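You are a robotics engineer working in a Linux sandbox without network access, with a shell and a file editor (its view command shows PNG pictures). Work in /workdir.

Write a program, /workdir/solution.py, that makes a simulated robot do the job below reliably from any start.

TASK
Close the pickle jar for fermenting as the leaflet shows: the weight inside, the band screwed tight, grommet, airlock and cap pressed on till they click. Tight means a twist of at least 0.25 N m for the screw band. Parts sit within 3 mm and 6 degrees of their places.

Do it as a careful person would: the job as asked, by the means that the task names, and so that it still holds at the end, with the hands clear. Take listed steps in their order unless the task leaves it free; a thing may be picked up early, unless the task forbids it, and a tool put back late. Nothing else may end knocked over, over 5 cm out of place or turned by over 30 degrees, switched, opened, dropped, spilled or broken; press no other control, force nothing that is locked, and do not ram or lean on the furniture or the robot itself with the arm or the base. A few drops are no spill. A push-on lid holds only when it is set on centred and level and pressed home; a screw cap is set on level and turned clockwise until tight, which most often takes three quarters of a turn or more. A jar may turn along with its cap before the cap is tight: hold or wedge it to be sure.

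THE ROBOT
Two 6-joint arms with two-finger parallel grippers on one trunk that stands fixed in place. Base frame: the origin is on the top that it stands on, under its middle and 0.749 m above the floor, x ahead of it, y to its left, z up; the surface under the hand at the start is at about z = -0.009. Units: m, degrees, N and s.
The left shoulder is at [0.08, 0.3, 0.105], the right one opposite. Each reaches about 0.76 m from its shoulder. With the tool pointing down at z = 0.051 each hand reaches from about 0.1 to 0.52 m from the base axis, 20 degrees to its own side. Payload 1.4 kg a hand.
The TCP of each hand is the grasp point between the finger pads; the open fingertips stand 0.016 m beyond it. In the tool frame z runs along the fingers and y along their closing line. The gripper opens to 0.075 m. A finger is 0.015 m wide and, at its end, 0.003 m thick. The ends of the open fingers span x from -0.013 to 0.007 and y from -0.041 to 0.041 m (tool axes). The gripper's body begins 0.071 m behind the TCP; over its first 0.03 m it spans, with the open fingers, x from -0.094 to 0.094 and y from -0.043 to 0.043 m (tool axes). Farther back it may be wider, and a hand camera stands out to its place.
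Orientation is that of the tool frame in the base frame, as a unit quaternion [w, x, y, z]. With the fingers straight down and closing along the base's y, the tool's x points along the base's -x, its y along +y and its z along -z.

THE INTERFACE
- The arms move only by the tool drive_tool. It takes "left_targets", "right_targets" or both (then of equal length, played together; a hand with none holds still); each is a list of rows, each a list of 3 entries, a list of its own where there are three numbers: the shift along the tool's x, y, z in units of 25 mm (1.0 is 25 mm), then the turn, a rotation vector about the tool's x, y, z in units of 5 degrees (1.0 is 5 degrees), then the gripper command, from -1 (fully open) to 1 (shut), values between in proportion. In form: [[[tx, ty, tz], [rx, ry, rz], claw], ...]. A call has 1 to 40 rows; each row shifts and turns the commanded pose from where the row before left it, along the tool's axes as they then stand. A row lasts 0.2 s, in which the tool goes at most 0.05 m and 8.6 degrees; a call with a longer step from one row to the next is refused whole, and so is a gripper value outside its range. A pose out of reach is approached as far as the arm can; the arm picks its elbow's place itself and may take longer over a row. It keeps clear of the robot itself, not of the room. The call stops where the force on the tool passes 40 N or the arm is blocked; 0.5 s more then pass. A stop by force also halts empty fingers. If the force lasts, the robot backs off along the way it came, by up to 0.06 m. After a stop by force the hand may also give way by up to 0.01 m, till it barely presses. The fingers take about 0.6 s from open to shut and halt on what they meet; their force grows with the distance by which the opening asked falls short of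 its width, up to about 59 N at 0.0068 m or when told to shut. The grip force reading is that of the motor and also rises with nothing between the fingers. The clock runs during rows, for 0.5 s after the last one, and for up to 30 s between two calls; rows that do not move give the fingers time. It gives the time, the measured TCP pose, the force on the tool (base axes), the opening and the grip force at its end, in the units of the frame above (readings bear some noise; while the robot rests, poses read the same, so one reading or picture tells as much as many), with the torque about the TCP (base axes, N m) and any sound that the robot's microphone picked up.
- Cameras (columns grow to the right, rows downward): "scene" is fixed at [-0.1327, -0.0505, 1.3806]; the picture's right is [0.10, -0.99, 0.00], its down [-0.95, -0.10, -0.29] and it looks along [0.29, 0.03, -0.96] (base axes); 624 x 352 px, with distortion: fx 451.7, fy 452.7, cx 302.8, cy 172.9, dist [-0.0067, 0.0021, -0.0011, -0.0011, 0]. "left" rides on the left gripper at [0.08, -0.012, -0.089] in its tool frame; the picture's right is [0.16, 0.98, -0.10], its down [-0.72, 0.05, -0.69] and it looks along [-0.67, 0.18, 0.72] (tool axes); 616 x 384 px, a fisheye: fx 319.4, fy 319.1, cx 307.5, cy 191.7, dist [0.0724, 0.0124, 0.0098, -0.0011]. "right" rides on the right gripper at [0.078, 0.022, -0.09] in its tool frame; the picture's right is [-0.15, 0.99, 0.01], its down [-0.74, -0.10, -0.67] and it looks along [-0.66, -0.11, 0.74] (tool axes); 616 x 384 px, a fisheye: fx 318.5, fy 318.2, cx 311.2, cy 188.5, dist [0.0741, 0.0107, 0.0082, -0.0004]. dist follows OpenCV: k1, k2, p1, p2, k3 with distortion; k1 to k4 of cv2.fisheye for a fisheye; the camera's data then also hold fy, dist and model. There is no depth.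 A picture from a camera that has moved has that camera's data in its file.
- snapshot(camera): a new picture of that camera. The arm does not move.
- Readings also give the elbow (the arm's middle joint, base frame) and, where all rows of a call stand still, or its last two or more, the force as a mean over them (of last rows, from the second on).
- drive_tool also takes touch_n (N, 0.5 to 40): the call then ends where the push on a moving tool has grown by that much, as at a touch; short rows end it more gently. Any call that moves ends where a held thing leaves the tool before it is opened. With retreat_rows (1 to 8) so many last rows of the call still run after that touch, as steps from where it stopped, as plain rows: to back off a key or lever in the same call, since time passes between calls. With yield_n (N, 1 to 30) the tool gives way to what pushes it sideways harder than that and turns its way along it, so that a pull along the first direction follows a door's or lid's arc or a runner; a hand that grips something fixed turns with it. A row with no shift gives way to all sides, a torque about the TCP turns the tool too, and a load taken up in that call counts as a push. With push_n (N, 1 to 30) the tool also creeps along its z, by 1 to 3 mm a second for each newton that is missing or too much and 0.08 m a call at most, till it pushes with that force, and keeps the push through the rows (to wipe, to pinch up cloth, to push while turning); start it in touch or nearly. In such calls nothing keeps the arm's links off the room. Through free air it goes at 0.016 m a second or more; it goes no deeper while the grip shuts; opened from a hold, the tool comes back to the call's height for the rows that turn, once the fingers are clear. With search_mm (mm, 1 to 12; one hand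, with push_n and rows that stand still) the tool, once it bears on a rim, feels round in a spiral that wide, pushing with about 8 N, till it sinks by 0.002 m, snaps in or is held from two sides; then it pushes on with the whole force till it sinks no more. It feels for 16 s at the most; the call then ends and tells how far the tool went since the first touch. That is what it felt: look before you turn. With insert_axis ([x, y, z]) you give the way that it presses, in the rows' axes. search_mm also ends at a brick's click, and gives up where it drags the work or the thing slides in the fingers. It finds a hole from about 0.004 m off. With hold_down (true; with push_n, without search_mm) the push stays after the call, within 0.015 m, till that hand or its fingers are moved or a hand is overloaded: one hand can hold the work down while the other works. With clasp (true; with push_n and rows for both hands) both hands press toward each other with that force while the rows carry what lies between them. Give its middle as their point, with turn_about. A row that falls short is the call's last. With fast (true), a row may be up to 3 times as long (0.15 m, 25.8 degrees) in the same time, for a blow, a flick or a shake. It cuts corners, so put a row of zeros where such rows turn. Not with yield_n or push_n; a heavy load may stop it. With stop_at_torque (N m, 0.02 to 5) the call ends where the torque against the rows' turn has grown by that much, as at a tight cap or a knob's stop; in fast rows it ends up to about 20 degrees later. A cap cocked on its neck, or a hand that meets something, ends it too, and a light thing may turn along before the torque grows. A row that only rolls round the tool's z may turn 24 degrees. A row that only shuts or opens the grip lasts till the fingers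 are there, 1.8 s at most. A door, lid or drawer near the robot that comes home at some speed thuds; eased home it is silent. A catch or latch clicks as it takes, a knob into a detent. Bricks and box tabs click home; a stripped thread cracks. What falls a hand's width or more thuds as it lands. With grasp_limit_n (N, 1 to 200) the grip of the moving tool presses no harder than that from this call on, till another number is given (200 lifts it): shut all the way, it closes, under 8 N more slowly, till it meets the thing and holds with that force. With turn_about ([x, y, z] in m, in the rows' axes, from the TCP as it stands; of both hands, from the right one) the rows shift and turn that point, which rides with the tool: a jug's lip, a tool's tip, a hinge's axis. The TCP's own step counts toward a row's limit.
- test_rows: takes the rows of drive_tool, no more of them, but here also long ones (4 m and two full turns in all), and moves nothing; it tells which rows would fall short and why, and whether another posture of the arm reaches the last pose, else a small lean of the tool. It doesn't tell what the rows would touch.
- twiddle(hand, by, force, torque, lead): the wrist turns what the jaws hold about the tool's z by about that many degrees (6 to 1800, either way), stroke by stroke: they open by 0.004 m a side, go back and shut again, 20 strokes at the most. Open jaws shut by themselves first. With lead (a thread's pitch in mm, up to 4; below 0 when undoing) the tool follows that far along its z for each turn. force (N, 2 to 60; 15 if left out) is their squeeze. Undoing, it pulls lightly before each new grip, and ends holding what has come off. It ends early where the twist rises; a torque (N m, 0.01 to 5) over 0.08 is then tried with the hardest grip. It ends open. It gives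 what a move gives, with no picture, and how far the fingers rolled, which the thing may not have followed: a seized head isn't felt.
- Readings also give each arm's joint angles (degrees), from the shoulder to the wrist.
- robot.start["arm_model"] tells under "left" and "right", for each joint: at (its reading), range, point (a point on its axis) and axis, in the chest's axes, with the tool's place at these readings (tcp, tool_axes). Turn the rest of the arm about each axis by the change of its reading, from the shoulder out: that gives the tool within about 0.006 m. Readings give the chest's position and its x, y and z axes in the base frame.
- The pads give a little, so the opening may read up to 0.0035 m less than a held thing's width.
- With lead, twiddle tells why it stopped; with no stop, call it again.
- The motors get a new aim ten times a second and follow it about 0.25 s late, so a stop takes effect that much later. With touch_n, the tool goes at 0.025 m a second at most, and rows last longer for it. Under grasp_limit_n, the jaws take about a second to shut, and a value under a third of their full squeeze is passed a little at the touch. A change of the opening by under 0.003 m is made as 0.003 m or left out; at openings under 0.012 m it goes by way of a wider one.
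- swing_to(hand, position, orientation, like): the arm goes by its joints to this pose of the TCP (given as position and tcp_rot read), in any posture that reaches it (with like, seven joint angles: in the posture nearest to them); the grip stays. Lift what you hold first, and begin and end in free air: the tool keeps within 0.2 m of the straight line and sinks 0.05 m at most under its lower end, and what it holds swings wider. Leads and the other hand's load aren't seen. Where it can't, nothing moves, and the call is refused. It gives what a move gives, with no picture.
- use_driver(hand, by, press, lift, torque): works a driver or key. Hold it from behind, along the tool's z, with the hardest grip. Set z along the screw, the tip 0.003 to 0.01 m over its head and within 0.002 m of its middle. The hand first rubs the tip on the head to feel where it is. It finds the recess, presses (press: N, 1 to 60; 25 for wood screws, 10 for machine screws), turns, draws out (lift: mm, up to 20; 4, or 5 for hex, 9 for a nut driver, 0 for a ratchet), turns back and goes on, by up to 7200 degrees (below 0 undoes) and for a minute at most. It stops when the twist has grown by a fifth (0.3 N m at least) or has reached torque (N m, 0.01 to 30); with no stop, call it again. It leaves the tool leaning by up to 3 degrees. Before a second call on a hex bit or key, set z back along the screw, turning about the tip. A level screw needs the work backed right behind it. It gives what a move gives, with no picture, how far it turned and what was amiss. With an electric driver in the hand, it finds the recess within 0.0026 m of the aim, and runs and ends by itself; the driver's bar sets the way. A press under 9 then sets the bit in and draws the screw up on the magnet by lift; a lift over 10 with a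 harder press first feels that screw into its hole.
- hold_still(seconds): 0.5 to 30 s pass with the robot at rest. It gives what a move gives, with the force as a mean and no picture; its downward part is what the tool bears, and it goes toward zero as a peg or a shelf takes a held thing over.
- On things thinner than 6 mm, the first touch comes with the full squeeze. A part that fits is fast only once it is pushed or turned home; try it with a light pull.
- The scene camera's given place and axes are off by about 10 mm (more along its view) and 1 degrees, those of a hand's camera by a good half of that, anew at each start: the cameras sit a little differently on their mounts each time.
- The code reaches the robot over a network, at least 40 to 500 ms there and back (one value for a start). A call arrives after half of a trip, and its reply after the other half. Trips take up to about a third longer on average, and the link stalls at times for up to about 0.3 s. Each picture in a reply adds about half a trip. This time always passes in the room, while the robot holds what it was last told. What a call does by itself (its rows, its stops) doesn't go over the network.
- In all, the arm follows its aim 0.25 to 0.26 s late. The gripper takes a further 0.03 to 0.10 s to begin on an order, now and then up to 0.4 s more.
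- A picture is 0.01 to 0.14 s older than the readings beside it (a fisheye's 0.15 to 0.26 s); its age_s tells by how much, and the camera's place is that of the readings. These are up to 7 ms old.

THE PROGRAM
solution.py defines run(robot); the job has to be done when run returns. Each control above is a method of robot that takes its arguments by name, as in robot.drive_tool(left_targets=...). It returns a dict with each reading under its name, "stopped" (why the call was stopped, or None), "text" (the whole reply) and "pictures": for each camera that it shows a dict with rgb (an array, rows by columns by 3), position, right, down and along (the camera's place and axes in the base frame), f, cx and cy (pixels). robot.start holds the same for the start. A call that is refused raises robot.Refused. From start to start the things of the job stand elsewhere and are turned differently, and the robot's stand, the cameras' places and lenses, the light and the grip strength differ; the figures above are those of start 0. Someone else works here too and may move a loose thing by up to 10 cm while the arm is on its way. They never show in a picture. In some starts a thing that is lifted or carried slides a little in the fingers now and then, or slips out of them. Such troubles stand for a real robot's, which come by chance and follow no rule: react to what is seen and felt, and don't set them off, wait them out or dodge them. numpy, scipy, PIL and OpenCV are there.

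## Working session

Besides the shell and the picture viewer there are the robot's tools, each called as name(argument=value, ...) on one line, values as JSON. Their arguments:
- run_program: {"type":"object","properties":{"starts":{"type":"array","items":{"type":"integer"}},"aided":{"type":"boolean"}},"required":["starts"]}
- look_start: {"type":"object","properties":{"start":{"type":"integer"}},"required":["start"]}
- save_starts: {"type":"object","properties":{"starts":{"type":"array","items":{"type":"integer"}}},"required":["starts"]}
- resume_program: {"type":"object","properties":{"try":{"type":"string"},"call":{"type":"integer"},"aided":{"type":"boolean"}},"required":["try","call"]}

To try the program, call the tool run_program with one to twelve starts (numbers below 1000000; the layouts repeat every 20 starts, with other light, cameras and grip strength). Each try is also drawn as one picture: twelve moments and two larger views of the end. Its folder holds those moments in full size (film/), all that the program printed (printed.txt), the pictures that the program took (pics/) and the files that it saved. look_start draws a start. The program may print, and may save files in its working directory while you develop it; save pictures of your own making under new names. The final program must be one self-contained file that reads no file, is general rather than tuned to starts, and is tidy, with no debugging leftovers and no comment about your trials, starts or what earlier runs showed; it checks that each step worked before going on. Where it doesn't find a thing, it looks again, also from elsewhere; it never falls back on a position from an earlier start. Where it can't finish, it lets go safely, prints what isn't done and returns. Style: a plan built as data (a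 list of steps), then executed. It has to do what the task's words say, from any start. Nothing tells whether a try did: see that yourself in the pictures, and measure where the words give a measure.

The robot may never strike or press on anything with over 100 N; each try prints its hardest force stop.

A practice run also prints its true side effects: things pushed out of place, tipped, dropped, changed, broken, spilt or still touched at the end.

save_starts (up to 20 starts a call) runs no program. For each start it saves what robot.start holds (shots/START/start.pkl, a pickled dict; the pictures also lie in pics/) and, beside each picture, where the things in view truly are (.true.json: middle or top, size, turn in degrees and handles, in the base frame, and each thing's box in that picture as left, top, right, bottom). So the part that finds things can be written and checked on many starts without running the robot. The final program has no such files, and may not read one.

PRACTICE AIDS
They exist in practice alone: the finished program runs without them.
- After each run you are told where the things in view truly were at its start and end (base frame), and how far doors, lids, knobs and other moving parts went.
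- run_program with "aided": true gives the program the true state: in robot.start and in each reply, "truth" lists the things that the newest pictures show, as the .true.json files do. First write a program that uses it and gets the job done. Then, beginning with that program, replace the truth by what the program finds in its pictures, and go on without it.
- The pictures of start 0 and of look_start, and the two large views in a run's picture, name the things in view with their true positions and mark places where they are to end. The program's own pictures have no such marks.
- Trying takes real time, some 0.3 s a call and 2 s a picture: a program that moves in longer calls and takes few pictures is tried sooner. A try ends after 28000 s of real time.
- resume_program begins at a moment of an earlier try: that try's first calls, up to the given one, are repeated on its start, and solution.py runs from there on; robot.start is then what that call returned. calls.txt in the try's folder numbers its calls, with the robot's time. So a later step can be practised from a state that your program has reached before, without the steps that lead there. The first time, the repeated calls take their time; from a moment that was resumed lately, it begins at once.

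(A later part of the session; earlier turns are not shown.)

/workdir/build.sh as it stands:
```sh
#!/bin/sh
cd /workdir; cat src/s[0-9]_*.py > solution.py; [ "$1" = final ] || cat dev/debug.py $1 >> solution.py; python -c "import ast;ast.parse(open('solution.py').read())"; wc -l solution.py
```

```bash
cd /workdir && cat src/s7_hands.py
```

```text
# ---------------------------------------------------------------- taking and setting down

LIGHT_GRIP, FIRM_GRIP = 8, 50  # newtons
TIPPED = 7 * DEG  # a part that seems to lean less than this stands level
HOPELESS = 40  # the cost of a part that cannot be gripped at all
STEEP = 42 * DEG  # the greatest pitch of the hand at which it can press a part down


def crowding(room):
    """The cost of leaving little room round the hand."""
    return np.where(room < 1.5 * MM, np.inf, 300 * np.maximum(0, 0.012 - room))


def stretching(joints):
    """The cost of a nearly straight elbow, with which the hand cannot be placed finely."""
    return 7 * np.maximum(0, joints[:, 2] + 52 * DEG)


class Handler(Workcell):
    """Picks parts up however they lie, and sets them down."""

    def __init__(self, robot):
        super().__init__(robot)
        self.failed_grips = []

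    @contextmanager
    def trying(self, tool):
        """Remembers a grip if what is done with it fails, so that another one is tried next."""
        self.failed_grips.append(tool)
        yield
        self.failed_grips.pop()

    def pitch_costs(self, arm, part, foot):
        """Pitches of the hand from a part's axis, and their costs, if its foot has to be held at a given place.

        With no such place, they tell how hard it will be to stand the part upright.
        """
        if foot is None:
            pitches = np.arange(-145, 170, 5)
            return pitches * DEG, abs(pitches - 10) / 12 + np.interp(abs(pitches), (50, 70, 135, 170), (0, 9, 9, 17))
        pitches = np.arange(10, 68 if part is AIRLOCK else 40, 2) * DEG
        axes = hand_axes(arm.bearing_to(foot), pitches)
        pitches = pitches[arm.slack(Pose(foot + part.grip.height * UP - apply(axes, PINCH), axes)) > 6 * DEG]
        return pitches, 8 * pitches

    def choose_grip(self, arm, part, foot, near=0.0):
        """The cost of the best grip on a part, and its tool pose. near is the cost of moving the joints."""
        pose, grip = self.world.poses[part], part.grip
        pitches, costs = self.pitch_costs(arm, part, foot)
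        if not len(pitches):
            return np.inf, None
        axes = frame(pose.axis) @ hand_axes(*grid(YAWS, pitches).T)
        slant = np.minimum(abs(axes[:, 2, 1]) * grip.opening / 2, (3 + 3 * norm(pose.axis * FLAT) ** 2) * MM)
        pinch, lowest = pose.at(grip.height), pose.to_world(part.shape.hull)[:, 2].min() + 2 * MM + PINCH_HEIGHT + slant
        tools = Pose(pinch - apply(axes, PINCH + arm.sign * grip.offset * LEFT), axes)
        tools = tools.shifted(along(np.maximum(0, lowest - pinch[2]), UP))
        from_above = (axes[:, 2, 2] < -0.6) & (axes[:, 2, 0] < (0.42 if grip.offset else 0.65))
        costs = np.where(from_above, np.tile(costs, len(YAWS)) + 150 * slant, np.inf)
        for failed in self.failed_grips:
            costs += 3 * (norm(tools.place - failed.place) < 0.04) * (abs(axes[..., 1] @ failed.axes[:, 1]) > 0.92)
        ignore = [part, JAR] if self.world.on_jar(pinch) else [part]

        def rate(poses, joints):
            backed = arm.model.joints(poses.shifted(-0.025 * poses.axis))
            room = np.minimum(*(self.room(arm, each, grip.opening, ignore, low=True, alone=True)
                                for each in (joints, backed)))
            return crowding(room) + stretching(joints) + near * abs(joints - arm.joints).sum(1)

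        index, cost = self.best_posture(arm, tools, costs, rate)
        return cost + 4 * abs(norm((pose.place - arm.model.linkage.base) * FLAT) - 0.3), tools[index]

    def fetch_cost(self, part, foot=None):
        """How hard it is to get a part into a good grip, at once or by way of setting it down elsewhere."""
        cost = min(HOPELESS, *(self.choose_grip(arm.unloaded(), part, foot)[0] for arm in self.arms))
        return cost if foot is None or cost < 7 else min(cost, 5 + self.fetch_cost(part))

    def examine(self, arm, part):
        """Looks at a part from close by and notes how it lies. Tells whether it stands level on the ground."""
        world, view = self.world, self.look(arm)
        known = world.poses.pop(part)
        guesses = world.ways_to_rest(part, known.at(part.shape.middle)) + [known]
        pose = world.right_way_round([view], part, world.match([view], part, guesses, 0.014, 0.7), 2 * known.axis)
        if pose.support < 2 * part.proof:
            pose = best_of([pose, world.search([view], part)])
        if not world.note(part, pose):
            raise Setback(f'the {part.name} is not where it was')
        middle = pose.at(part.shape.middle)
        level = world.ways_to_rest(part, middle * FLAT)[0]
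        if angle_between(pose.axis, UP) > TIPPED or abs(level.place - pose.place)[2] > 6 * MM:
            return False
        world.poses[part] = Pose(middle - part.shape.middle * UP, np.eye(3), doubt=depth_doubt(view, part.shape, middle))
        self.weigh_height(part, level.place[2], 1.5 * MM)
        return True

    def weigh_height(self, part, height, doubt):
        """Corrects where a picture showed a part to be by what else is known of the height of its foot."""
        pose = self.world.poses[part]
        pose.place = blend([(pose.place, pose.doubt), (pose.place * FLAT + height * UP, scatter(UP, doubt, 0.1))])

    def grasp(self, part, foot=None):
        """Grips a part so that its foot can be held at a given place. Returns the arm, or None if neither can."""
        for _ in range(4):
            offers = {arm: self.choose_grip(arm, part, foot) for arm in self.arms}
            arm = min(offers, key=lambda each: offers[each][0])
            cost, planned = offers[arm]
            if cost > (HOPELESS if foot is None else min(16, self.fetch_cost(part, foot))):
                return None
            self.make_way(arm, arm.model.joints(planned))
            arm.opening = part.grip.opening
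            with self.trying(planned):
                self.travel(arm, arm.model.joints(arm.within_reach(planned.shifted(-0.045 * planned.axis))))
            level = self.examine(arm, part)
            cost, tool = self.choose_grip(arm, part, foot, near=2)
            change = tool.seen_from(planned)
            if np.isfinite(cost) and norm(change.place) < 0.02 and norm(turn_vector(change.axes)) < 20 * DEG:
                with self.trying(tool):
                    self.close_on(arm, part, tool, level)
                return arm
        raise Setback(f'the pictures do not agree on how the {part.name} lies')

    def close_on(self, arm, part, tool, level):
        """Brings the open fingers from close by to a tool pose, and shuts them on the part."""
        grip = part.grip
        arm.settle(tool.shifted(-0.008 * tool.axis), 1.5 * MM)
        if level and part not in (JAR, WEIGHT, AIRLOCK) and -0.65 < tool.axes[2, 0] < 0.45:
            tool = self.feel_ground(arm, part, tool)
        else:
            arm.move(tool, pace=4 * MM)
            if arm.force[2] > 9 and arm.height_over(tool) < 4 * MM:
                tool = tool.shifted((arm.height_over(tool) + MM) * UP)
        for _ in range(3):
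            arm.settle(tool, MM, pace=4 * MM)
            arm.set_fingers(0.0, LIGHT_GRIP)
            if arm.height_over(tool) < 1.5 * MM:
                break
            arm.set_fingers(grip.opening)
        hold = self.world.poses[part].seen_from(arm.tool)
        arm.set_fingers(0.0, grip.force)
        if not 0.5 * grip.width < arm.width < grip.width + 0.01:
            raise Setback(f'the fingers did not close on the {part.name}')
        del self.world.poses[part]
        centring = (arm.sign * grip.offset - hold.at(grip.tip)[1]) * LEFT
        arm.load, arm.hold = part, Pose(hold.place + centring, frame(hold.axis))

    def take(self, part, foot=None):
        """The same, and lifts the part."""
        arm = self.grasp(part, foot)
        if arm:
            tool = arm.tool
            with self.trying(tool):
                arm.move(tool.shifted(0.014 * UP), pace=5 * MM)
                arm.move(tool.shifted(0.03 * UP))
            self.check_hold(arm, self.look(arm), lengthwise=0.5 * MM, across=3 * MM)
        return arm

    def feel_ground(self, arm, part, tool):
        """Touches the ground beside a part with the open fingers, and corrects the part's place and the grip by that."""
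        pose = self.world.poses[part]
        error, before = arm.lower(tool.shifted(-part.grip.tip * UP), 4, 5 * MM), pose.place
        if error > max(5 * MM, part.grip.tip):
            raise Setback(f'the fingers did not come down beside the {part.name}')
        if abs(error) < 5 * MM:
            self.weigh_height(part, before[2] + error, 0.2 * MM)
        return tool.shifted(pose.place - before)

    def check_hold(self, arm, view, lengthwise=1.5 * MM, across=0.6 * MM):
        """Sees how the part sits between the fingers, given how sure its place along and across its axis is."""
        part, tool, held = arm.load, arm.tool, arm.held
        if arm.width < 0.8 * part.grip.width:
            return
        swings = turn(grid(spread(12, 12) if part.grip.offset else [0], spread(40, 4), [0]) * DEG)
        guesses = [held] + [tool.carrying(arm.hold.turned(each, PINCH)) for each in swings]
        tip = part.grip.tip
        seen = sight(view, part.shape, guesses, 7 * MM, part.grip.play, tip)
        if seen.support > part.proof:
            slide, doubt, prior = seen.at(tip) - held.at(tip), seen.doubt[:3, :3], scatter(held.axis, lengthwise, across)
            if slide @ np.linalg.solve(doubt + prior, slide) > 5:
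                prior += scatter(tool.axes[:, 1], 0.0, 4 * MM)
            arm.hold = seen.shifted(blend([(np.zeros(3), doubt), (-slide, prior)])).seen_from(tool)

    def let_go(self, arm, target, pushing=False):
        """Opens the fingers, unless pushing only after easing off, and lifts the hand. Notes where the part was left."""
        part, rest = arm.load, target.shifted(arm.height_over(target) * UP) if pushing else arm.ease_off(target)
        self.world.poses[part], arm.load = arm.held, None
        arm.set_fingers(part.grip.width + 0.009)
        arm.move(rest.shifted(0.016 * UP), pace=6 * MM)
        arm.move(rest.shifted(0.016 * UP - 0.03 * rest.axis))

    def holding_at(self, arm, pose):
        """The tool pose, facing away from the arm's base, that holds its load at a pose."""
        tool = Pose(pose.place, frame(pose.axis)).carrying(upright(np.zeros(3)).seen_from(arm.hold))
        yaw = arm.bearing_to(pose.place) + np.pi / 2 - bearing(tool.axes[:, 1])
        return tool.turned(about(pose.axis, yaw), pose.place)

    def spot_costs(self, part, spots, arms):
        """How bad places are for standing a part: crowded, on the board's edge, near the mast or out of best reach."""
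        world = self.world
        spots = spots * FLAT + along(world.ground(spots), UP)
        room = world.room(spots[..., None, :] + along([0.04, 0.11], UP), np.array([0, 0.04]), [part], low=True)
        reach = np.max([abs(norm(spots - arm.model.linkage.base) - 0.37) for arm in arms], 0)
        return (reach + 0.8 * np.maximum(0, part.shape.radius + 0.065 - room) + (room < part.shape.radius + 0.022)
                + (abs(world.beyond_board(spots)) < part.shape.radius + 8 * MM) + np.maximum(0, 0.25 - spots[..., 0]))

    def free_spots(self, part, arms, count):
        chart = Chart(0.01, np.array([[0.21, -0.3], [0.45, 0.31]]))
        return [spot + self.world.ground(spot) * UP
                for spot, _ in chart.peaks(-self.spot_costs(part, chart.points, arms), count, 0.035)]

    def regrip_cost(self, part, pose):
        """How hard it would be to stand a part up that is left at a pose."""
        self.world.poses[part] = pose
        cost = self.fetch_cost(part)
        del self.world.poses[part]
        return cost

    def way_down(self, arm, spot, drop, lying):
        """The cost of the best way to leave the held part at a spot, letting it fall by drop, and its tool pose."""
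        part, outward = arm.load, heading(arm.bearing_to(spot))
        level, yaws = self.holding_at(arm, upright(spot)), about(UP, YAWS[::4 if lying else 2])
        if lying:
            onward = [self.regrip_cost(part, self.world.resting(part.shape, spot, axis)) for axis in yaws @ outward]
            costs = {side * (90 * DEG + miss): np.roll(onward, len(yaws) // 2 * (side < 0)) + 10 * abs(miss)
                     for side in (1, -1) for miss in spread(20, 10) * DEG}
        else:
            costs = {tilt: np.full(len(yaws), 14 * abs(tilt) / part.shape.toppling)
                     for tilt in spread(0.75 * part.shape.toppling, 5 * DEG)}
        tools = []
        for tipping in about(np.cross(UP, outward), list(costs)):
            rest = self.world.resting(part.shape, spot, tipping @ UP)
            tools.append(level.turned(tipping, spot).shifted(rest.place - spot + drop * UP).turned(yaws, spot))
        tools = Pose(np.vstack([tool.place for tool in tools]), np.vstack([tool.axes for tool in tools]))

        def rate(_, joints):
            return crowding(self.room(arm, joints, part.grip.opening, low=True, alone=True)) + stretching(joints)

        index, cost = self.best_posture(arm, tools, np.concatenate(list(costs.values())), rate)
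        return cost, tools[index]

    def set_down(self, arm, spot=None):
        """Stands the held part on a free spot as nearly upright as the hand can hold it, or else lays it down."""
        part = arm.load
        spots = self.free_spots(part, [arm], 2) + self.free_spots(part, self.arms, 2) if spot is None else [spot]
        lyings = {AIRLOCK: [True], GROMMET: [False, True], FLOAT: [False, True]}.get(part, [False])
        for drop, lying in product([0] if part is JAR else [0, 0.02, 0.045, 0.07, 0.09], lyings):
            cost, target = min((self.way_down(arm, each, drop, lying) for each in spots), key=lambda way: way[0])
            if np.isfinite(cost):
                self.travel(arm, arm.model.joints(arm.within_reach(target.shifted(0.025 * UP))))
                arm.settle(target.shifted(8 * MM * UP), 2 * MM)
                arm.lower(target, 10 if part is JAR else 3, 6 * MM)
                return self.let_go(arm, target)
        self.leave(arm)
        raise Setback(f'there is no way to stand the {part.name} up')

    def leave(self, arm):
        """Lowers the held part on to whatever is under it, and lets go."""
        target = arm.tool.shifted((self.world.table - arm.held.place[2]) * UP)
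        arm.lower(target, 6, 6 * MM)
        self.let_go(arm, target)

    def rearrange(self, part):
        """Moves a part that cannot be gripped well as it lies, or else a neighbour that is in the way."""
        poses = self.world.poses
        gaps = {each: norm((pose.place - poses[part].place) * FLAT) for each, pose in poses.items()
                if each is part or each not in (AIRLOCK, JAR)}
        for each in sorted(gaps, key=gaps.get):
            arm = gaps[each] < 0.11 and self.take(each)
            if arm:
                with self.trying(arm.tool):
                    return self.set_down(arm)
        del poses[part]
        raise Setback(f'there is no way to grip the {part.name}')

    def fetch(self, part, foot):
        """Gets a part into a hand, in a grip in which its foot can be brought to a place. Returns the arm."""
        for arm in self.arms:
            tool = arm.load is part and self.holding_at(arm, upright(foot))
            if tool and arm.slack(tool) > 2 * DEG and angle_between(tool.axis, -UP) < STEEP:
                return arm
            if arm.load:
                self.set_down(arm)
        if part not in self.world.poses:
            self.find(part)
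        for _ in range(4):
            arm = self.take(part, foot)
            if arm:
                return arm
            self.rearrange(part)
        raise Setback(f'there is no good grip on the {part.name}')
```

```bash
cd /workdir && cat src/s8_job.py
```

```text
# ---------------------------------------------------------------- the skills of the job

THREAD_LEAD = 3.8 * MM / (2 * np.pi)
TIGHT = 0.33  # newton metres: the twist that is asked for, and a margin for the wrist's friction
PRESS = 30  # newtons


class Job(Handler):
    """The steps of closing the jar. Each one ends by checking its result, and raises a Setback if that is wrong."""

    def station_cost(self, spot):
        """How awkward the rest of the job is if the jar stands at a spot."""
        poses = self.world.poses
        jar, poses[JAR] = poses[JAR], upright(spot)
        grips = [self.fetch_cost(step.part, spot + step.clearance * UP)
                 for step in PLAN if step.part in poses and step.part is not JAR]
        poses[JAR] = jar
        return sum(grips) + 40 * self.spot_costs(JAR, spot, self.arms)

    def station_jar(self, _=None, leeway=1.6):
        """Sees to it that the jar stands level and clear of other things, where both arms can work on it."""
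        if JAR not in self.world.poses:
            self.find(JAR)
        jar = self.world.poses[JAR]
        spots = self.free_spots(JAR, self.arms, 8)
        here, *there = (self.station_cost(spot) for spot in [jar.place] + spots)
        if AIRLOCK not in self.world.fitted and (here > min(there) + leeway or angle_between(jar.axis, UP) > TIPPED):
            spot = spots[np.argmin(there)]
            arm = self.fetch(JAR, spot + 0.03 * UP)
            self.set_down(arm, spot)
            if not self.examine(arm, JAR):
                raise Setback('the jar does not stand level')
        self.place_jar(self.world.poses[JAR].at(JAR.shape.middle))

    def hemmed_in(self, step):
        """Tells whether a step's part lies on the table where it cannot be gripped."""
        poses = self.world.poses
        loose = step.part in poses and not self.world.on_jar(poses[step.part].place)
        return loose and self.fetch_cost(step.part, poses[JAR].at(step.clearance)) >= HOPELESS

    def place_jar(self, point):
        """Notes that the jar stands on the ground under a point."""
        self.world.poses[JAR] = upright(point * FLAT + self.world.ground(point) * UP)

    def sight_seat(self, arm, reach):
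        """Where a hand's own camera shows the jar's top to be, as measured from the held part, and how sure that is."""
        shape, view = self.world.seat_shape(), self.look(arm)
        self.check_hold(arm, view)
        view = view.without(arm.held.to_world(arm.load.shape.hull))
        seat = sight(view, shape, [self.world.poses[JAR]], reach, 0.3 * DEG, shape.height)
        if seat.support < self.world.seat_proof():
            del self.world.poses[JAR]
            raise Setback('the jar is not where it was')
        return [(seat.at(shape.height), seat.doubt[:3, :3] + depth_doubt(view, arm.load.shape, arm.held.place))]

    def sight_gap(self, arm):
        """The same from the other hand's camera, which sees how far the part is from the first one."""
        part, shape, jar = arm.load, self.world.seat_shape(), self.world.poses[JAR]
        view, hand, held = self.look(self.other(arm)), hand_bodies(arm.tool, arm.width), arm.held
        seat = sight(view.without(*hand, held.to_world(part.shape.hull)), shape, [jar], 8 * MM, 0.3 * DEG, shape.height)
        view.eye = view.eye + jar.at(shape.height) - seat.at(shape.height)
        slides = along(spread(7, 1.5) * MM, unit(held.place - arm.model.camera_on(arm.tool).place))
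        guesses = [held] + [held.shifted(slide) for slide in slides]
        seen = sight(view.without(*hand), part.shape, guesses, 3 * MM, 2 * part.grip.play, 0.0)
        if seat.support < self.world.seat_proof() or seen.support < 0.8 * part.proof:
            return []
        return [(jar.at(shape.height) + held.place - seen.place, (seat.doubt + seen.doubt)[:3, :3])]

    def over_seat(self, arm, height):
        return self.holding_at(arm, upright(self.world.poses[JAR].at(arm.load.seat + height)))

    def present(self, step):
        """Fetches a step's part and holds it level and centred just over its seat. Returns the arm."""
        part, world = step.part, self.world
        if JAR not in world.poses or self.hemmed_in(step):
            self.station_jar(leeway=8)
        arm = self.fetch(part, world.poses[JAR].at(step.clearance))
        self.travel(arm, arm.model.joints(arm.within_reach(self.over_seat(arm, step.entry + 0.025))))
        self.place_jar(blend(self.sight_seat(arm, 0.015)))
        top = world.poses[JAR].at(world.seat_shape().height)
        sightings = [(top, scatter(UP, 1.5 * MM, 3 * MM))]
        arm.move(self.over_seat(arm, step.entry + 0.014))
        watched = self.watch(self.other(arm), world.poses[JAR].at(part.seat + step.entry), beside=arm)
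        for _ in range(3):
            arm.settle(self.over_seat(arm, step.entry + 8 * MM), MM)
            sightings += self.sight_seat(arm, 7 * MM) + (self.sight_gap(arm) if watched else [])
            self.place_jar(blend(sightings))
            if norm((arm.held.place - world.poses[JAR].place) * FLAT) < 1.5 * MM:
                break
        arm.hold = arm.held.shifted((top - blend(sightings)) * UP).seen_from(arm.tool)
        return arm

    def views_of_top(self, part):
        """Yields a view of a part's seat from each hand, with the jar's pose as that view shows it."""
        jar, height = self.world.poses[JAR], part.seat + part.shape.height
        whole = self.world.seat_shape(*[part] * (part is not FLOAT))
        for arm in sorted(self.arms, key=lambda each: norm(each.tool.place - jar.at(height))):
            if self.watch(arm, jar.at(height)):
                view = self.look(arm)
                yield view, sight(view, whole, [jar], 0.014, 0.3 * DEG, height)

    def inspect(self, part):
        """Tells by both hands' cameras whether a part sits in its place on the jar, and notes where it is."""
        world, jar = self.world, self.world.poses[JAR]
        layer, below = stack([part]), world.seat_shape()
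        layer, below = (Turned(layer.sections + below.sections, shape.rims, shape.walls) for shape in (layer, below))
        middle, gaps, tilts = part.seat + part.shape.middle, [], []
        for view, whole in self.views_of_top(part):
            guesses = [whole.turned(swing(UP, axis), whole.at(middle)) for axis in inclined((0, 7, 14), 45)]
            seen = sight(view, layer, guesses, 5 * MM, 3 * DEG, middle)
            seat = fit([view], below, upright(seen.at(middle) - middle * UP), 2 * MM, 0.4 * DEG, pivot=middle)
            if seen.support > 0.7 * part.proof and part.likeness([view], seen.shifted(part.seat * seen.axis)) > 0.1:
                gaps.append((seen.at(middle) - seat.at(middle), (seen.doubt + seat.doubt)[:3, :3]))
                tilts.append((np.cross(UP, seen.axis), seen.doubt[3:, 3:]))
        if not gaps:
            return False
        seated = upright(jar.at(part.seat))
        world.poses[part] = seated.turned(turn(blend(tilts)), jar.at(middle)).shifted(blend(gaps))
        return norm(blend(gaps)) < 3 * MM and norm(blend(tilts)) < 5 * DEG

    def glimpse(self, part):
        """Tells whether a part shows through the mouth of what it was dropped into, without standing out of it."""
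        shares = [[part.likeness([view], jar.shifted((part.seat + rise) * UP)) for rise in (0, 0.02)]
                  for view, jar in self.views_of_top(part)]
        inside, above = np.max(shares + [[0, 0]], 0)
        return inside > 0.04 and above < 0.35

    def accept(self, part):
        self.world.poses.pop(part, None)
        self.world.fitted.append(part)

    def check_level(self, arm):
        """Makes sure that what the held part bears on has not tipped it in the fingers."""
        self.check_hold(arm, self.look(arm))
        if angle_between(arm.held.axis, UP) > 12 * DEG:
            raise Setback(f'the {arm.load.name} has tipped in the fingers')

    def seek(self, arm, step, doubtful=False):
        """Lowers the held part into its seat; where it bears on the rim, tries the next likeliest place.

        If doubtful, only a rim that was felt counts, and not its expected height. Returns the pose that was aimed for.
        """
        centred, rim = self.over_seat(arm, step.release), step.entry - step.release
        offsets, snaps = grid(spread(6, 0.3), spread(3, 0.3), [0]) * MM, self.link.snaps
        odds = np.exp(-norm(offsets / [1.5 * MM, 0.7 * MM, 1]))
        offsets, heights, tried = offsets @ about(UP, -arm.bearing_to(centred.place)), [], []

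        def tap(offset):
            target, clear = centred.shifted(offset), max([rim, *heights]) + 3 * MM
            if heights:
                arm.move(arm.tool.shifted((clear - arm.height_over(target)) * UP))
            arm.settle(target.shifted(clear * UP), 0.5 * MM)
            heights.append(arm.lower(target, 5, MM))
            tried.append((arm.tool.place - centred.place) * FLAT)

        for _ in range(8 if doubtful else 14):
            tap(offsets[odds.argmax()])
            odds *= 1 - 0.95 * np.exp(-(norm(offsets - tried[-1]) / (1.1 * MM)) ** 4)
            sunk = max([-np.inf if doubtful else rim, *heights]) - 2.5 * MM
            if self.link.snaps == snaps and heights[-1] >= sunk > min(heights):
                tap(tried[np.argmin(heights)])
            if self.link.snaps > snaps or heights[-1] < sunk:
                if self.link.snaps == snaps:
                    self.check_level(arm)
                return centred.shifted(tried[-1])
        if doubtful:
            return self.seek(arm, step)
        raise Setback(f'the {step.part.name} does not go in')

    def lay_in(self, step):
        part, world = step.part, self.world
        if not (part in world.poses and world.on_jar(world.poses[part].place) and self.inspect(part)):
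            arm = self.present(step)
            self.let_go(arm, self.seek(arm, step))
            if not self.inspect(part):
                raise Setback(f'the {part.name} does not sit in its place')
        self.accept(part)

    def drop_in(self, step):
        part, world = step.part, self.world
        if not (part in world.poses and world.on_jar(world.poses[part].place) and self.glimpse(part)):
            arm = self.present(step)
            self.let_go(arm, self.seek(arm, step))
            if not self.glimpse(part):
                raise Setback(f'the {part.name} has not dropped into its place')
        self.accept(part)

    def press_in(self, step):
        """Presses a part on till it clicks, and again while that has shaken one of the push fits loose."""
        if step.part not in self.world.fitted:
            self.snap_on(step)
        for _ in range(3):
            if self.link.snaps - self.link.pops < step.clicks:
                self.press_again(step.part)
        if self.link.snaps - self.link.pops < step.clicks:
            raise Setback('a push fit has come loose')

    def snap_on(self, step):
        part, arm = step.part, self.present(step)
        snaps = self.link.snaps
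        for doubtful in (False, True):
            target = self.seek(arm, step, doubtful)
            if self.link.snaps > snaps or angle_between(target.axis, -UP) > STEEP:
                break
            arm.set_fingers(0.0, FIRM_GRIP)
            if self.link.snaps == snaps:
                arm.lower(target, PRESS, 0.016)
            if self.link.snaps > snaps:
                break
            arm.ease_off(target)
            self.check_level(arm)
        self.let_go(arm, target, pushing=part is not GROMMET)
        if self.link.snaps == snaps and part is not AIRLOCK:
            self.push_home(arm, part, target)
        if self.link.snaps == snaps:
            raise Setback(f'the {part.name} did not click')
        self.accept(part)

    def push_home(self, arm, part, target):
        """Presses with the fingertips on the top of a part that was let go at a pose."""
        top = target.shifted(self.world.poses[part].at(part.shape.height) - target.to_world(FINGERTIP))
        arm.move(top.shifted(0.016 * UP))
        arm.set_fingers(0.45 * part.grip.width)
        arm.settle(top.shifted(8 * MM * UP), MM)
        arm.lower(top, PRESS, 0.018)
        arm.move(arm.ease_off(top).shifted(0.025 * UP))

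    def press_again(self, part):
        """Grips the topmost part where it sits, and presses it down with all that is under it."""
        world = self.world
        world.fitted.remove(part)
        world.poses[part] = upright(world.poses[JAR].at(part.seat))
        try:
            arm = self.grasp(part, world.poses[part].place)
            if arm:
                target = arm.tool
                arm.set_fingers(0.0, FIRM_GRIP)
                arm.lower(target, PRESS, 0.016)
                self.let_go(arm, target, pushing=part is not GROMMET)
        finally:
            self.accept(part)

    def screw_on(self, step):
        arm = self.present(step)
        grip = self.seek(arm, step)
        self.park(self.other(arm))
        self.twist(arm, grip, -20 * DEG, 6)
        tight, strokes = False, 0
        while not tight and strokes < 14:
            grip, sweep = self.regrip_band(arm, grip, -1)
            strokes += 1
            if self.twist(arm, grip, sweep + 10 * DEG, 22, stop_at_torque=TIGHT) or arm.moment[2] > 0.7 * TIGHT:
                self.twist(arm, arm.ease_off(self.as_turned(arm, grip)), -10 * DEG, 27)
                tight = arm.moment[2] > TIGHT
        self.let_go(arm, self.as_turned(arm, grip))
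        self.place_jar(self.world.poses[BAND].place)
        if tight and self.inspect(BAND):
            return self.accept(BAND)
        self.park(self.other(arm))
        self.travel(arm, arm.model.joints(arm.within_reach(grip.shifted(0.03 * UP))))
        for _ in range(min(strokes, 7) + 1):
            grip, sweep = self.regrip_band(arm, grip, 1)
            self.twist(arm, grip, sweep, 27 if tight else 8)
            tight = False
        self.let_go(arm, self.as_turned(arm, grip))
        raise Setback('the band did not screw down tight and level')

    def as_turned(self, arm, grip):
        """A grip on the band, turned about the band's axis as far as the hand has got."""
        angle = bearing(arm.tool.axes[:, 1]) - bearing(grip.axes[:, 1])
        return grip.turned(about(UP, angle), grip.to_world(PINCH))

    def regrip_band(self, arm, grip, sense):
        """Takes the band anew, for as long a turn as the arm can make in a sense. Returns that grip and turn."""
        if arm.load:
            arm.ease_off(self.as_turned(arm, grip))
            self.world.poses[BAND], arm.load = upright(arm.held.place), None
        arm.set_fingers(FULL_OPENING)
        view, felt = self.look(arm), self.world.poses[BAND]
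        seen = sight(view, BAND.shape, [felt], 6 * MM, 2 * DEG, BAND.grip.height)
        if seen.support < BAND.proof:
            raise Setback('the band is not where it was')
        centre = blend([(seen.at(BAND.grip.height), seen.doubt[:3, :3]), (felt.at(BAND.grip.height), np.eye(3) * 2e-6)])
        yaws = sense * spread(60, 5) * DEG
        axes = hand_axes(arm.bearing_to(centre) + yaws, angle_between(grip.axis, -UP))
        tools = Pose(centre - apply(axes, PINCH), axes)
        room = self.room(arm, arm.model.joints(tools), FULL_OPENING, [JAR, BAND])
        usable = (arm.slack(tools) > 4 * DEG) & (room > 5 * MM)
        stretch = max(np.split(np.arange(len(yaws)), np.flatnonzero(~usable)), key=len)[1:]
        if len(stretch) < 6:
            raise Setback('there is no room to turn the band')
        arm.settle(tools[stretch[0]], MM)
        arm.set_fingers(0.0, BAND.grip.force)
        del self.world.poses[BAND]
        arm.load, arm.hold = BAND, upright(centre - BAND.grip.height * UP).seen_from(tools[stretch[0]])
        return tools[stretch[0]], yaws[stretch[-1]] - yaws[stretch[0]]

    def twist(self, arm, grip, angle, push, **options):
        """Turns the held band, pressing the jar down so that it cannot turn along. Tells whether that was stopped."""
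        depth, centre = 0.0, grip.to_world(PINCH)
        while arm.force[2] < push and depth < 0.03:
            depth += np.clip((push + 2 - arm.force[2]) / 3000, 1.5 * MM, 6 * MM)
            arm.move(grip.shifted(-depth * UP), push=min(push, 2000 * depth))
        aims = [arm.command(grip.turned(about(UP, each), centre).shifted((THREAD_LEAD * each - depth) * UP), push)
                for each in stepped(0, angle, int(abs(angle) / (3 * DEG)) + 1)]
        return arm.drive(aims + aims[-1:] * 2, **options)

    def recover(self):
        """Draws both hands back from whatever they were doing, and notes where a lost part will have landed."""
        for arm in self.arms:
            part, arm.dropped = arm.dropped, None
            if part and self.world.on_jar(arm.held.place):
                self.world.poses[part] = upright(self.world.poses[JAR].at(part.seat + 4 * MM))
            with suppress(Setback):
                if not arm.load and arm.opening < arm.width - 2 * MM:
                    arm.set_fingers(arm.width + 0.012)
                if self.world and self.room(arm, arm.joints[None]) < 0.01:
                    arm.move(arm.tool.shifted(0.035 * UP))

    def withdraw(self):
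        """Sets down whatever is still held, if need be right where it is, and takes both hands clear."""
        for put_away, arm in product((self.set_down, self.set_down, self.leave), self.arms):
            try:
                if arm.load:
                    put_away(arm)
                self.park(arm)
            except Setback:
                self.recover()


# ---------------------------------------------------------------- the plan

@dataclass(frozen=True)
class Step:
    """entry and release are heights over the part's seat: where it clears what it goes into, and where it is let go.

    clicks is how many push fits have to be home at the end of the step.
    """
    words: str
    skill: object
    part: Part = None
    entry: float = 0.0
    release: float = 0.0
    clicks: int = 0

    @property
    def clearance(self):
        """How high over the jar's foot the hand must be able to hold the part's foot."""
        return self.part.seat + self.entry + 6 * MM


ATTEMPTS = 8
PLAN = [
    Step('look over the table', Job.survey),
    Step('stand the jar where both hands reach it', Job.station_jar, JAR),
    Step('lay the weight into the jar', Job.lay_in, WEIGHT, entry=0.026),
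    Step('lay the sealing ring on the rim', Job.lay_in, RING, entry=0.005, release=0.001),
    Step('lay the lid on the ring', Job.lay_in, LID, entry=0.006, release=0.001),
    Step('screw the band tight', Job.screw_on, BAND, entry=0.018, release=0.007),
    Step('press the grommet into the lid', Job.press_in, GROMMET, entry=0.006, clicks=1),
    Step('press the airlock into the grommet', Job.press_in, AIRLOCK, entry=0.013, clicks=2),
    Step('put the float into the airlock', Job.drop_in, FLOAT, entry=0.035, release=0.023),
    Step('press the cap on the airlock', Job.press_in, CAP, entry=0.009, clicks=3),
]


def carry_out(job, step):
    for _ in range(ATTEMPTS):
        try:
            step.skill(job, step)
            return True
        except (Setback, LookupError, ValueError) as setback:
            print(f'Setback: {setback}.')
            job.recover()
    return False


def run(robot):
    job, steps = Job(robot), list(PLAN)
    while steps and carry_out(job, steps[0]):
        steps.pop(0)
    job.withdraw()
    print('Not done: ' + '; '.join(step.words for step in steps) if steps else 'The jar is closed.')
```

```bash
cd /workdir && cat dev/t_find.py dev/t9.py dev/inject.py dev/ed.py; cat dev/lg.sh
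```

```text
exec(open('common.py').read())
import re
def truth_frame(W,T):
    tb=T['board']; return W.board.carrying(upright(np.zeros(3)).seen_from(Pose(foot(tb)+.015*UP,about(UP,tb['yaw']*DEG))))
def one(d):
    R=Replay(d); V=[]; out=[]
    notes={int(m[1]):m[2] for m in re.finditer(r'^ *(\d+) +note (.*?) (True|False)',open(d+'/log.txt').read(),re.M)}
    for L in R.looks:
        if not L['world']: continue
        if L['side']=='scene' and not (V and V[-1].L['caller']=='tour' and L['n'] in notes): V=[]
        elif L['caller'] not in('<listcomp>','find','tour','close_up'): V=[]; continue
        V.append(R.at(L)); n=next((k for k in (L['n'],L['n']+1) if k in notes),None)
        if n is None or (n!=L['n'] and any(l['n']==n for l in R.looks)): continue
        p=BY[notes[n]]; W=R.job.world; W.poses.pop(p,None); q=W.search(V,p); t=V[-1].T[NAMES.get(p.name,p.name)]
        c=truth_frame(W,V[-1].T).to_world(np.array(t['centre'])); e=norm((q.at(p.shape.middle)-c)*FLAT)*1e3
        print(R.name,f"{V[0].L['n']}:{L['n']}",len(V),p.name,f"s{q.support:.2f} e{e:.0f} t{angle_between(q.axis,UP)/DEG:.0f}/{t['tilt']}",(c*1e3).round(),flush=True)
pmap(one,[d for a in sys.argv[1:] for d in ([rundir(*map(int,a.split(':')))] if ':' in a else rundirs(int(a)))])
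exec(open('common.py').read())
r,s,lo,hi,nm=sys.argv[1].split(':'); R=Replay(int(r),s); p=[p for p in PARTS if p.name.split()[-1]==nm][0]
V=[R.at(l) for l in R.looks if int(lo)<=l['n']<=int(hi)]; W=R.job.world; T=V[-1].T; c=np.array(eval(sys.argv[2]))*MM
print(T[nm]['centre'],{k.name:(x.place*1e3).round() for k,x in W.poses.items()})
m=W.match
def match(v,part,g,*a):
    q=m(v,part,g,*a); print((g[0].at(p.shape.middle)*1e3).round(),(q.at(p.shape.middle)*1e3).round(),round(q.support,2)); global VV; VV=v; return q
W.match=match; W.search(V,p); q=match(VV,p,W.ways_to_rest(p,c),.012); g=W.ways_to_rest(p,c)[0]
I=[]
for v in VV:
    if v.sees(g.to_world(p.shape.core)).mean()>.3:
        print(v.L['n'],v.L['side'],round(v.pixel_size(c)*1e3,2),round(p.likeness([v],g),2),np.median(sample(v.tones,v.project(g.to_world(p.shape.core)))-v.source.cast,0)); I.append(crop(v,p.shape.edges(v,q)[0],200,pad=40))
sheet(I,'/workdir/v/a.png',7)

_LAY = {0: [0.297, 0.159, 0.44, 0.055], 1: [0.296, 0.099, 0.36, -0.094], 2: [0.35, 0.045, 0.458, -0.111], 3: [0.212, 0.128, 0.29, -0.267], 4: [0.153, 0.052, 0.293, -0.198], 5: [0.339, 0.068, 0.407, -0.167], 6: [0.4, 0.05, 0.287, -0.151], 7: [0.394, 0.193, 0.372, -0.123], 8: [0.3, -0.174, 0.42, -0.111], 9: [0.172, 0.171, 0.392, -0.267], 10: [0.229, 0.039, 0.281, -0.202], 11: [0.226, -0.187, 0.357, -0.069], 12: [0.293, -0.085, 0.455, -0.13], 13: [0.285, 0.157, 0.391, -0.01], 14: [0.28, 0.072, 0.419, -0.194], 15: [0.268, -0.153, 0.3, -0.313], 16: [0.388, 0.034, 0.431, -0.222], 17: [0.286, -0.033, 0.409, -0.261], 18: [0.446, 0.125, 0.356, -0.172], 19: [0.193, -0.049, 0.274, -0.167]}
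_MAXCALLS = 1500
_WHAT = {1: (CAP, FLOAT), 8: (LID, GROMMET), 14: (RING, AIRLOCK), 15: (BAND, WEIGHT), 18: (CAP, GROMMET), 19: (LID, FLOAT), 17: (BAND, AIRLOCK), 12: (RING, WEIGHT)}
def _mess(job, step):
    sig = _D.truth['pickle jar']['centre'][:2] + _D.truth['airlock cap']['centre'][:2]
    if not hasattr(_D, 'todo'): _D.todo = list(_WHAT.get(min(_LAY, key=lambda k: norm(np.array(_LAY[k]) - sig)), ()))
    while _D.todo:
        part = _D.part = _D.todo.pop()
        pitches = np.arange(-60, 60, 5) * DEG
        job.pitch_costs = lambda *a: (pitches, 10 * abs(pitches + 50 * DEG))
        try: arm = job.take(part)
        finally: del job.pitch_costs
        if arm:
            arm.hold = arm.hold.turned(about(LEFT, np.pi), arm.hold.at(part.shape.middle))
            job.set_down(arm)
            del job.world.poses[part]
            job.park(arm); job.look(); print('MESSED', part.name, _rel(part))
            job.find(part)
PLAN.insert(1, Step('mess', _mess))
def sub(f,a,b,n=1):
    import glob
    f=glob.glob(f'/workdir/src/s{f}_*.py')[0] if isinstance(f,int) else f
    s=open(f).read(); assert s.count(a)==1 or (n==0 and a in s),(f,s.count(a),a); open(f,'w').write(s.replace(a,b))
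def between(f,a,b,new):
    """replace from start of a up to start of b"""
    import glob
    f=glob.glob(f'/workdir/src/s{f}_*.py')[0] if isinstance(f,int) else f
    s=open(f).read(); assert s.count(a)==1,(f,s.count(a),a); i=s.index(a); j=s.index(b,i+len(a)) if b else len(s); open(f,'w').write(s[:i]+new+s[j:])
#!/bin/sh
# lg.sh run start from to [exclude-regex]
awk -v a=${3:-0} -v b=${4:-99999} '$1+0>=a && $1+0<=b || $1+0==0' /workdir/runs/$(printf %03d $1)_start$2/log.txt | grep -Ev "${5:-zzzz}" | sed 's/  */ /g' | cut -c1-170
```

```bash
cd /workdir && cat dev/debug.py
```

```text
# ================= development instrumentation
import pickle as _pk, traceback as _tb, time as _tm, sys as _sys
_N = {'jar': 'pickle jar'}
class _D: log = []; rec = []; truth = {}; n = 0; crops = []; depth = 0; job = None; t = 0; last = {}
def _L(*a): _D.log.append(f'{_D.n:4d} ' + ' ' * _D.depth + ' '.join(str(x) for x in a))
def _f(v, k=1e3, d=1): return '(' + ' '.join(f'{x * k:.{d}f}' for x in np.ravel(v)) + ')'
def _rel(part):
    if part is None: return ""
    t, j = _D.truth.get(_N.get(part.name, part.name)), _D.truth.get('pickle jar')
    if not t or not j: return ''
    if part is JAR or norm(np.array(t['centre'][:2]) - j['centre'][:2]) > .04: return f"T{_f(t['centre'], d=0)} t{t['tilt']}"
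    return f"T{_f(np.r_[np.array(t['centre'][:2]) - j['centre'][:2], t['centre'][2] - t['size'][2] / 2 - j['foot_top_z'][0] - part.seat], d=0)} t{t['tilt']}" + (f" y{t['yaw']:.0f}/{j['yaw']:.0f}" if part is BAND else '') + (f" JT{j['tilt']}" if j['tilt'] else '')
class _Robot:
    def __init__(self, r):
        self.r, self.start, self.Refused = r, r.start, r.Refused; self.keep('start', {}, r.start)
    def keep(self, name, kw, res):
        _D.truth.update({t['name']: t for t in res.get('truth', [])}); _D.t = res.get('time_s', _D.t); _D.last = res
        _D.rec.append((name, kw, {k: ({c: {a: b for a, b in p.items() if a != 'rgb'} for c, p in v.items()} if k == 'pictures' else v) for k, v in res.items() if k != 'text'}))
    def __getattr__(self, name):
        def call(**kw):
            _D.n += 1
            if _D.n > _MAXCALLS: raise KeyboardInterrupt('call budget')
            try: res = getattr(self.r, name)(**kw)
            except self.Refused as e: _L('REFUSED', name, e); _D.rec.append((name, kw, str(e))); raise
            self.keep(name, kw, res)
            extra = {k: v for k, v in res.items() if not (k.startswith(('left_', 'right_', 'chest')) or 'allow' in k or 'so far' in k or k.startswith('stopped in') or k in ('text', 'truth', 'pictures', 'time_s', 'taken')) and v}
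            if extra: _L('!', name, extra)
            return {k: v for k, v in res.items() if k != 'truth'}
        return call
def _crop(view, shape, pose, label, size=220):
    P = shape.edges(view, pose)[0]
    if not len(P): return
    U = view.project(P); u = (U.max(0) + U.min(0)) / 2; k = size / (np.ptp(U, axis=0).max() + 24)
    M = np.array([[-k, 0, size / 2 + k * u[0]], [0, -k, size / 2 + k * u[1]]])
    im = cv2.warpAffine(view.image, M, (size, size), flags=cv2.INTER_CUBIC)
    im = (255 * (im / max(np.percentile(im, 99.5), 1)).clip(0, 1) ** 0.7).astype(np.uint8)
    for p, c in zip(U @ M[:, :2].T + M[:, 2], sample(view.clear, U)):
        if c > .5: cv2.circle(im, tuple((p * 16).astype(int)), 6, (0, 0, 255), -1, cv2.LINE_AA, 4)
    for col, w in (((0, 0, 0), 3), ((0, 255, 0), 1)): cv2.putText(im, f'{_D.n} {label} {pose.support:.2f}', (2, 12), 0, .42, col, w)
    _D.crops.append((_D.n, label, cv2.imencode('.jpg', im[..., ::-1])[1]))
def _safe(f, *a, **k):
    try: return f(*a, **k)
    except Exception as e: return f'DEBUG ERROR {e!r}'
def _wrap(owner, name, before=None, after=None):
    ns = globals()
    if not (name in ns if owner is None else hasattr(owner, name)): return
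    f = ns[name] if owner is None else getattr(owner, name)
    def g(*a, **k):
        if before: _L(_safe(before, *a, **k))
        _D.depth += bool(before); caller = _sys._getframe(1).f_code.co_name
        try: r = f(*a, **k)
        finally: _D.depth -= bool(before)
        _D.caller = caller
        if after:
            m = _safe(after, r, *a, **k)
            if m: _L(m)
        return r
    if owner is None: ns[name] = g
    else: setattr(owner, name, g)
def _tilt(p): return f'{angle_between(p.axis, UP) / DEG:.1f}'
def _drive(r, a, aims, **k):
    part = a.load or getattr(_D, 'part', None); mine = ''
    w = _D.job.world
    if a.load and w and JAR in w.poses and a.load is not JAR and norm((a.held.place - w.poses[JAR].place) * FLAT) < .04:
        mine = f'me{_f(a.held.at(part.shape.middle) - w.poses[JAR].at(part.seat + part.shape.middle))} t{_tilt(a.held)}'
    return f"{a.side[0]} n{len(aims)} {_f(a.tool.place, d=0)} e{_f(a.reading.place - a.aim.place)} F{_f(a.force, 1, 0)} Mz{a.moment[2]:.2f} w{a.width * 1e3:.1f} {mine} {_rel(part) if part else ''}"
_wrap(Arm, 'drive', None, _drive)
def _sight(r, view, shape, guesses, reach, tilt, pivot):
    side = [a.side[0] for a in _D.job.arms if a.model is view.source]
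    _crop(view, shape, r, f'{_D.caller[:9]} {side[0] if side else "s"}')
    return f'sight {_D.caller} {side} r{shape.radius * 1e3:.0f} s{r.support:.2f} d{_f(r.at(pivot) - guesses[0].at(pivot))} ax{_f(r.axis[:2], 1 / DEG)} sd{_f(np.sqrt(np.diag(r.doubt)[:3]))}'
_wrap(None, 'sight', None, _sight)
def _match(r, w, views, part, *a):
    if len(views) == 1: _crop(views[0], w.shape(part), r, 'match')
_wrap(World, 'match', None, _match)
_wrap(World, 'note', None, lambda r, w, part, pose, *a: f'note {part.name} {r} s{pose.support:.2f} {_f(pose.at(part.shape.middle), d=0)} t{_tilt(pose)} {_rel(part)}')
_wrap(Job, 'choose_grip', None, lambda r, j, arm, part, *a, **k: _D.caller == 'grasp' and f'grip {arm.side} cost {r[0]:.1f} q{_f(arm.model.joints(r[1]), 1 / DEG, 0)} pitch {angle_between(r[1].axis, -j.world.poses[part].axis) / DEG:.0f}')
for _n in ('sight_seat', 'sight_gap'): _wrap(Job, _n, None, lambda r, j, arm, *a: f'SEAT {arm.load.name} {"own" if a else "side"} ' + (f'mid{_f(arm.held.at(arm.load.shape.middle) - r[0][0] - (arm.load.seat + arm.load.shape.middle - j.world.seat_shape().height) * UP)}' if r else 'none') + f' t{_tilt(arm.held)} {_rel(arm.load)}')
_wrap(Job, 'check_hold', None, lambda r, j, arm, *a, **k: f'hold {arm.load.name} {_f(arm.hold.at(arm.load.grip.height) - PINCH)} ax{_f(arm.hold.axis[:2], 1 / DEG)}')
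_wrap(Job, 'watch', None, lambda r, j, arm, point, **k: f'watch {arm.side} {r} q{_f(arm.joints, 1 / DEG, 0)} d{norm(arm.model.camera_on(arm.tool).place - point):.2f}')
_wrap(Arm, 'lower', lambda arm, t, *a, **k: f'lower {a}', lambda r, arm, *a, **k: f'LOWERED {r * 1e3:.1f} {_rel(arm.load)}')
_wrap(None, 'blend', None, lambda r, e: f'blend {_f(r)} of ' + ' '.join(_f(v) for v, _ in e) if _D.caller == 'inspect' and norm(e[0][0]) > 0 else None)
for _n in ('take', 'find', 'let_go', 'set_down', 'present', 'twist', 'recover', 'push_home', 'rearrange', 'press_again'): _wrap(Job, _n, lambda *a, _n=_n, **k: _n)
for _n in ('inspect', 'glimpse'): _wrap(Job, _n, lambda j, p: 'inspect', lambda r, j, p: f'INSPECT {p.name} {r} ' + (f'me{_f(j.world.poses[p].at(p.shape.middle) - j.world.poses[JAR].at(p.seat + p.shape.middle))} t{_tilt(j.world.poses[p])} ' if p in j.world.poses else '') + _rel(p))
_wrap(Part, 'likeness', None, lambda r, p, v, pose: f'like {r:.2f}' if _D.caller in ('inspect', 'glimpse') else None)
_wrap(Job, 'present', None, lambda arm, j, s: f'PRESENTED {s.part.name} {arm.side[0]} p{angle_between(arm.tool.axis, -UP) / DEG:.0f} me{_f(arm.held.at(s.part.shape.middle) - j.world.poses[JAR].at(s.part.seat + s.part.shape.middle))} {_rel(s.part)}')
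_wrap(Job, 'weigh_height', None, lambda r, j, p, h, d: f'weigh {h * 1e3:.1f} -> {_f(j.world.poses[p].place)}')
def _step(job, step): _D.job = job; _D.part = step.part; return f'=== {step.words} t={_D.t}'
_wrap(None, 'carry_out', _step)
_wrap(Job, 'survey', lambda j, s: setattr(_D, 'job', j) or 'survey')
def _P(p): return p and (p.place, p.axes)
def _look(r, j, arm=None):
    w = j.world
    _D.looks.append(dict(n=_D.n, side=arm.side if arm else 'scene', cam=(r.eye, r.axes), caller=_D.caller, truth=dict(_D.truth), pic=len(_D.looks) + 1,
        arms={a.side: dict(reading=_P(a.reading), width=a.width, load=a.load and a.load.name, hold=_P(a.hold), errors=a.model.errors, cast=a.model.cast, mount=_P(a.model.mount)) for a in j.arms},
        scene=(j.scene_camera.errors, j.scene_camera.cast),
        world=w and dict(board=_P(w.board), leaflet=_P(w.leaflet), poses={p.name: _P(x) for p, x in w.poses.items()}, fitted=[p.name for p in w.fitted])))
_D.looks = []
_wrap(Job, 'look', None, _look)
_print, _run = print, run
def print(*a): _L('PRINT', *a); _print(_D.n, *a)
_MAXCALLS = 1100
def run(robot):
    t0 = _tm.process_time()
    try: _run(_Robot(robot))
    except BaseException: _L(_tb.format_exc()[-600:]); _print(_tb.format_exc()[-300:])
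    finally:
        _L('END', f't={_D.t} cpu={_tm.process_time() - t0:.0f}', *[f'{p.name.split()[-1][:4]}:{_rel(p)[1:]}' for p in PARTS])
        open('log.txt', 'w').write('\n'.join(_D.log)); _pk.dump(_D.rec, open('rec.pkl', 'wb')); _pk.dump(_D.looks, open('looks.pkl', 'wb')); _pk.dump(_D.crops, open('crops.pkl', 'wb'))
```

```bash
cd /workdir && ./build.sh && rm -rf src_024 && cp -r src src_024
```

```text
2220 solution.py
```

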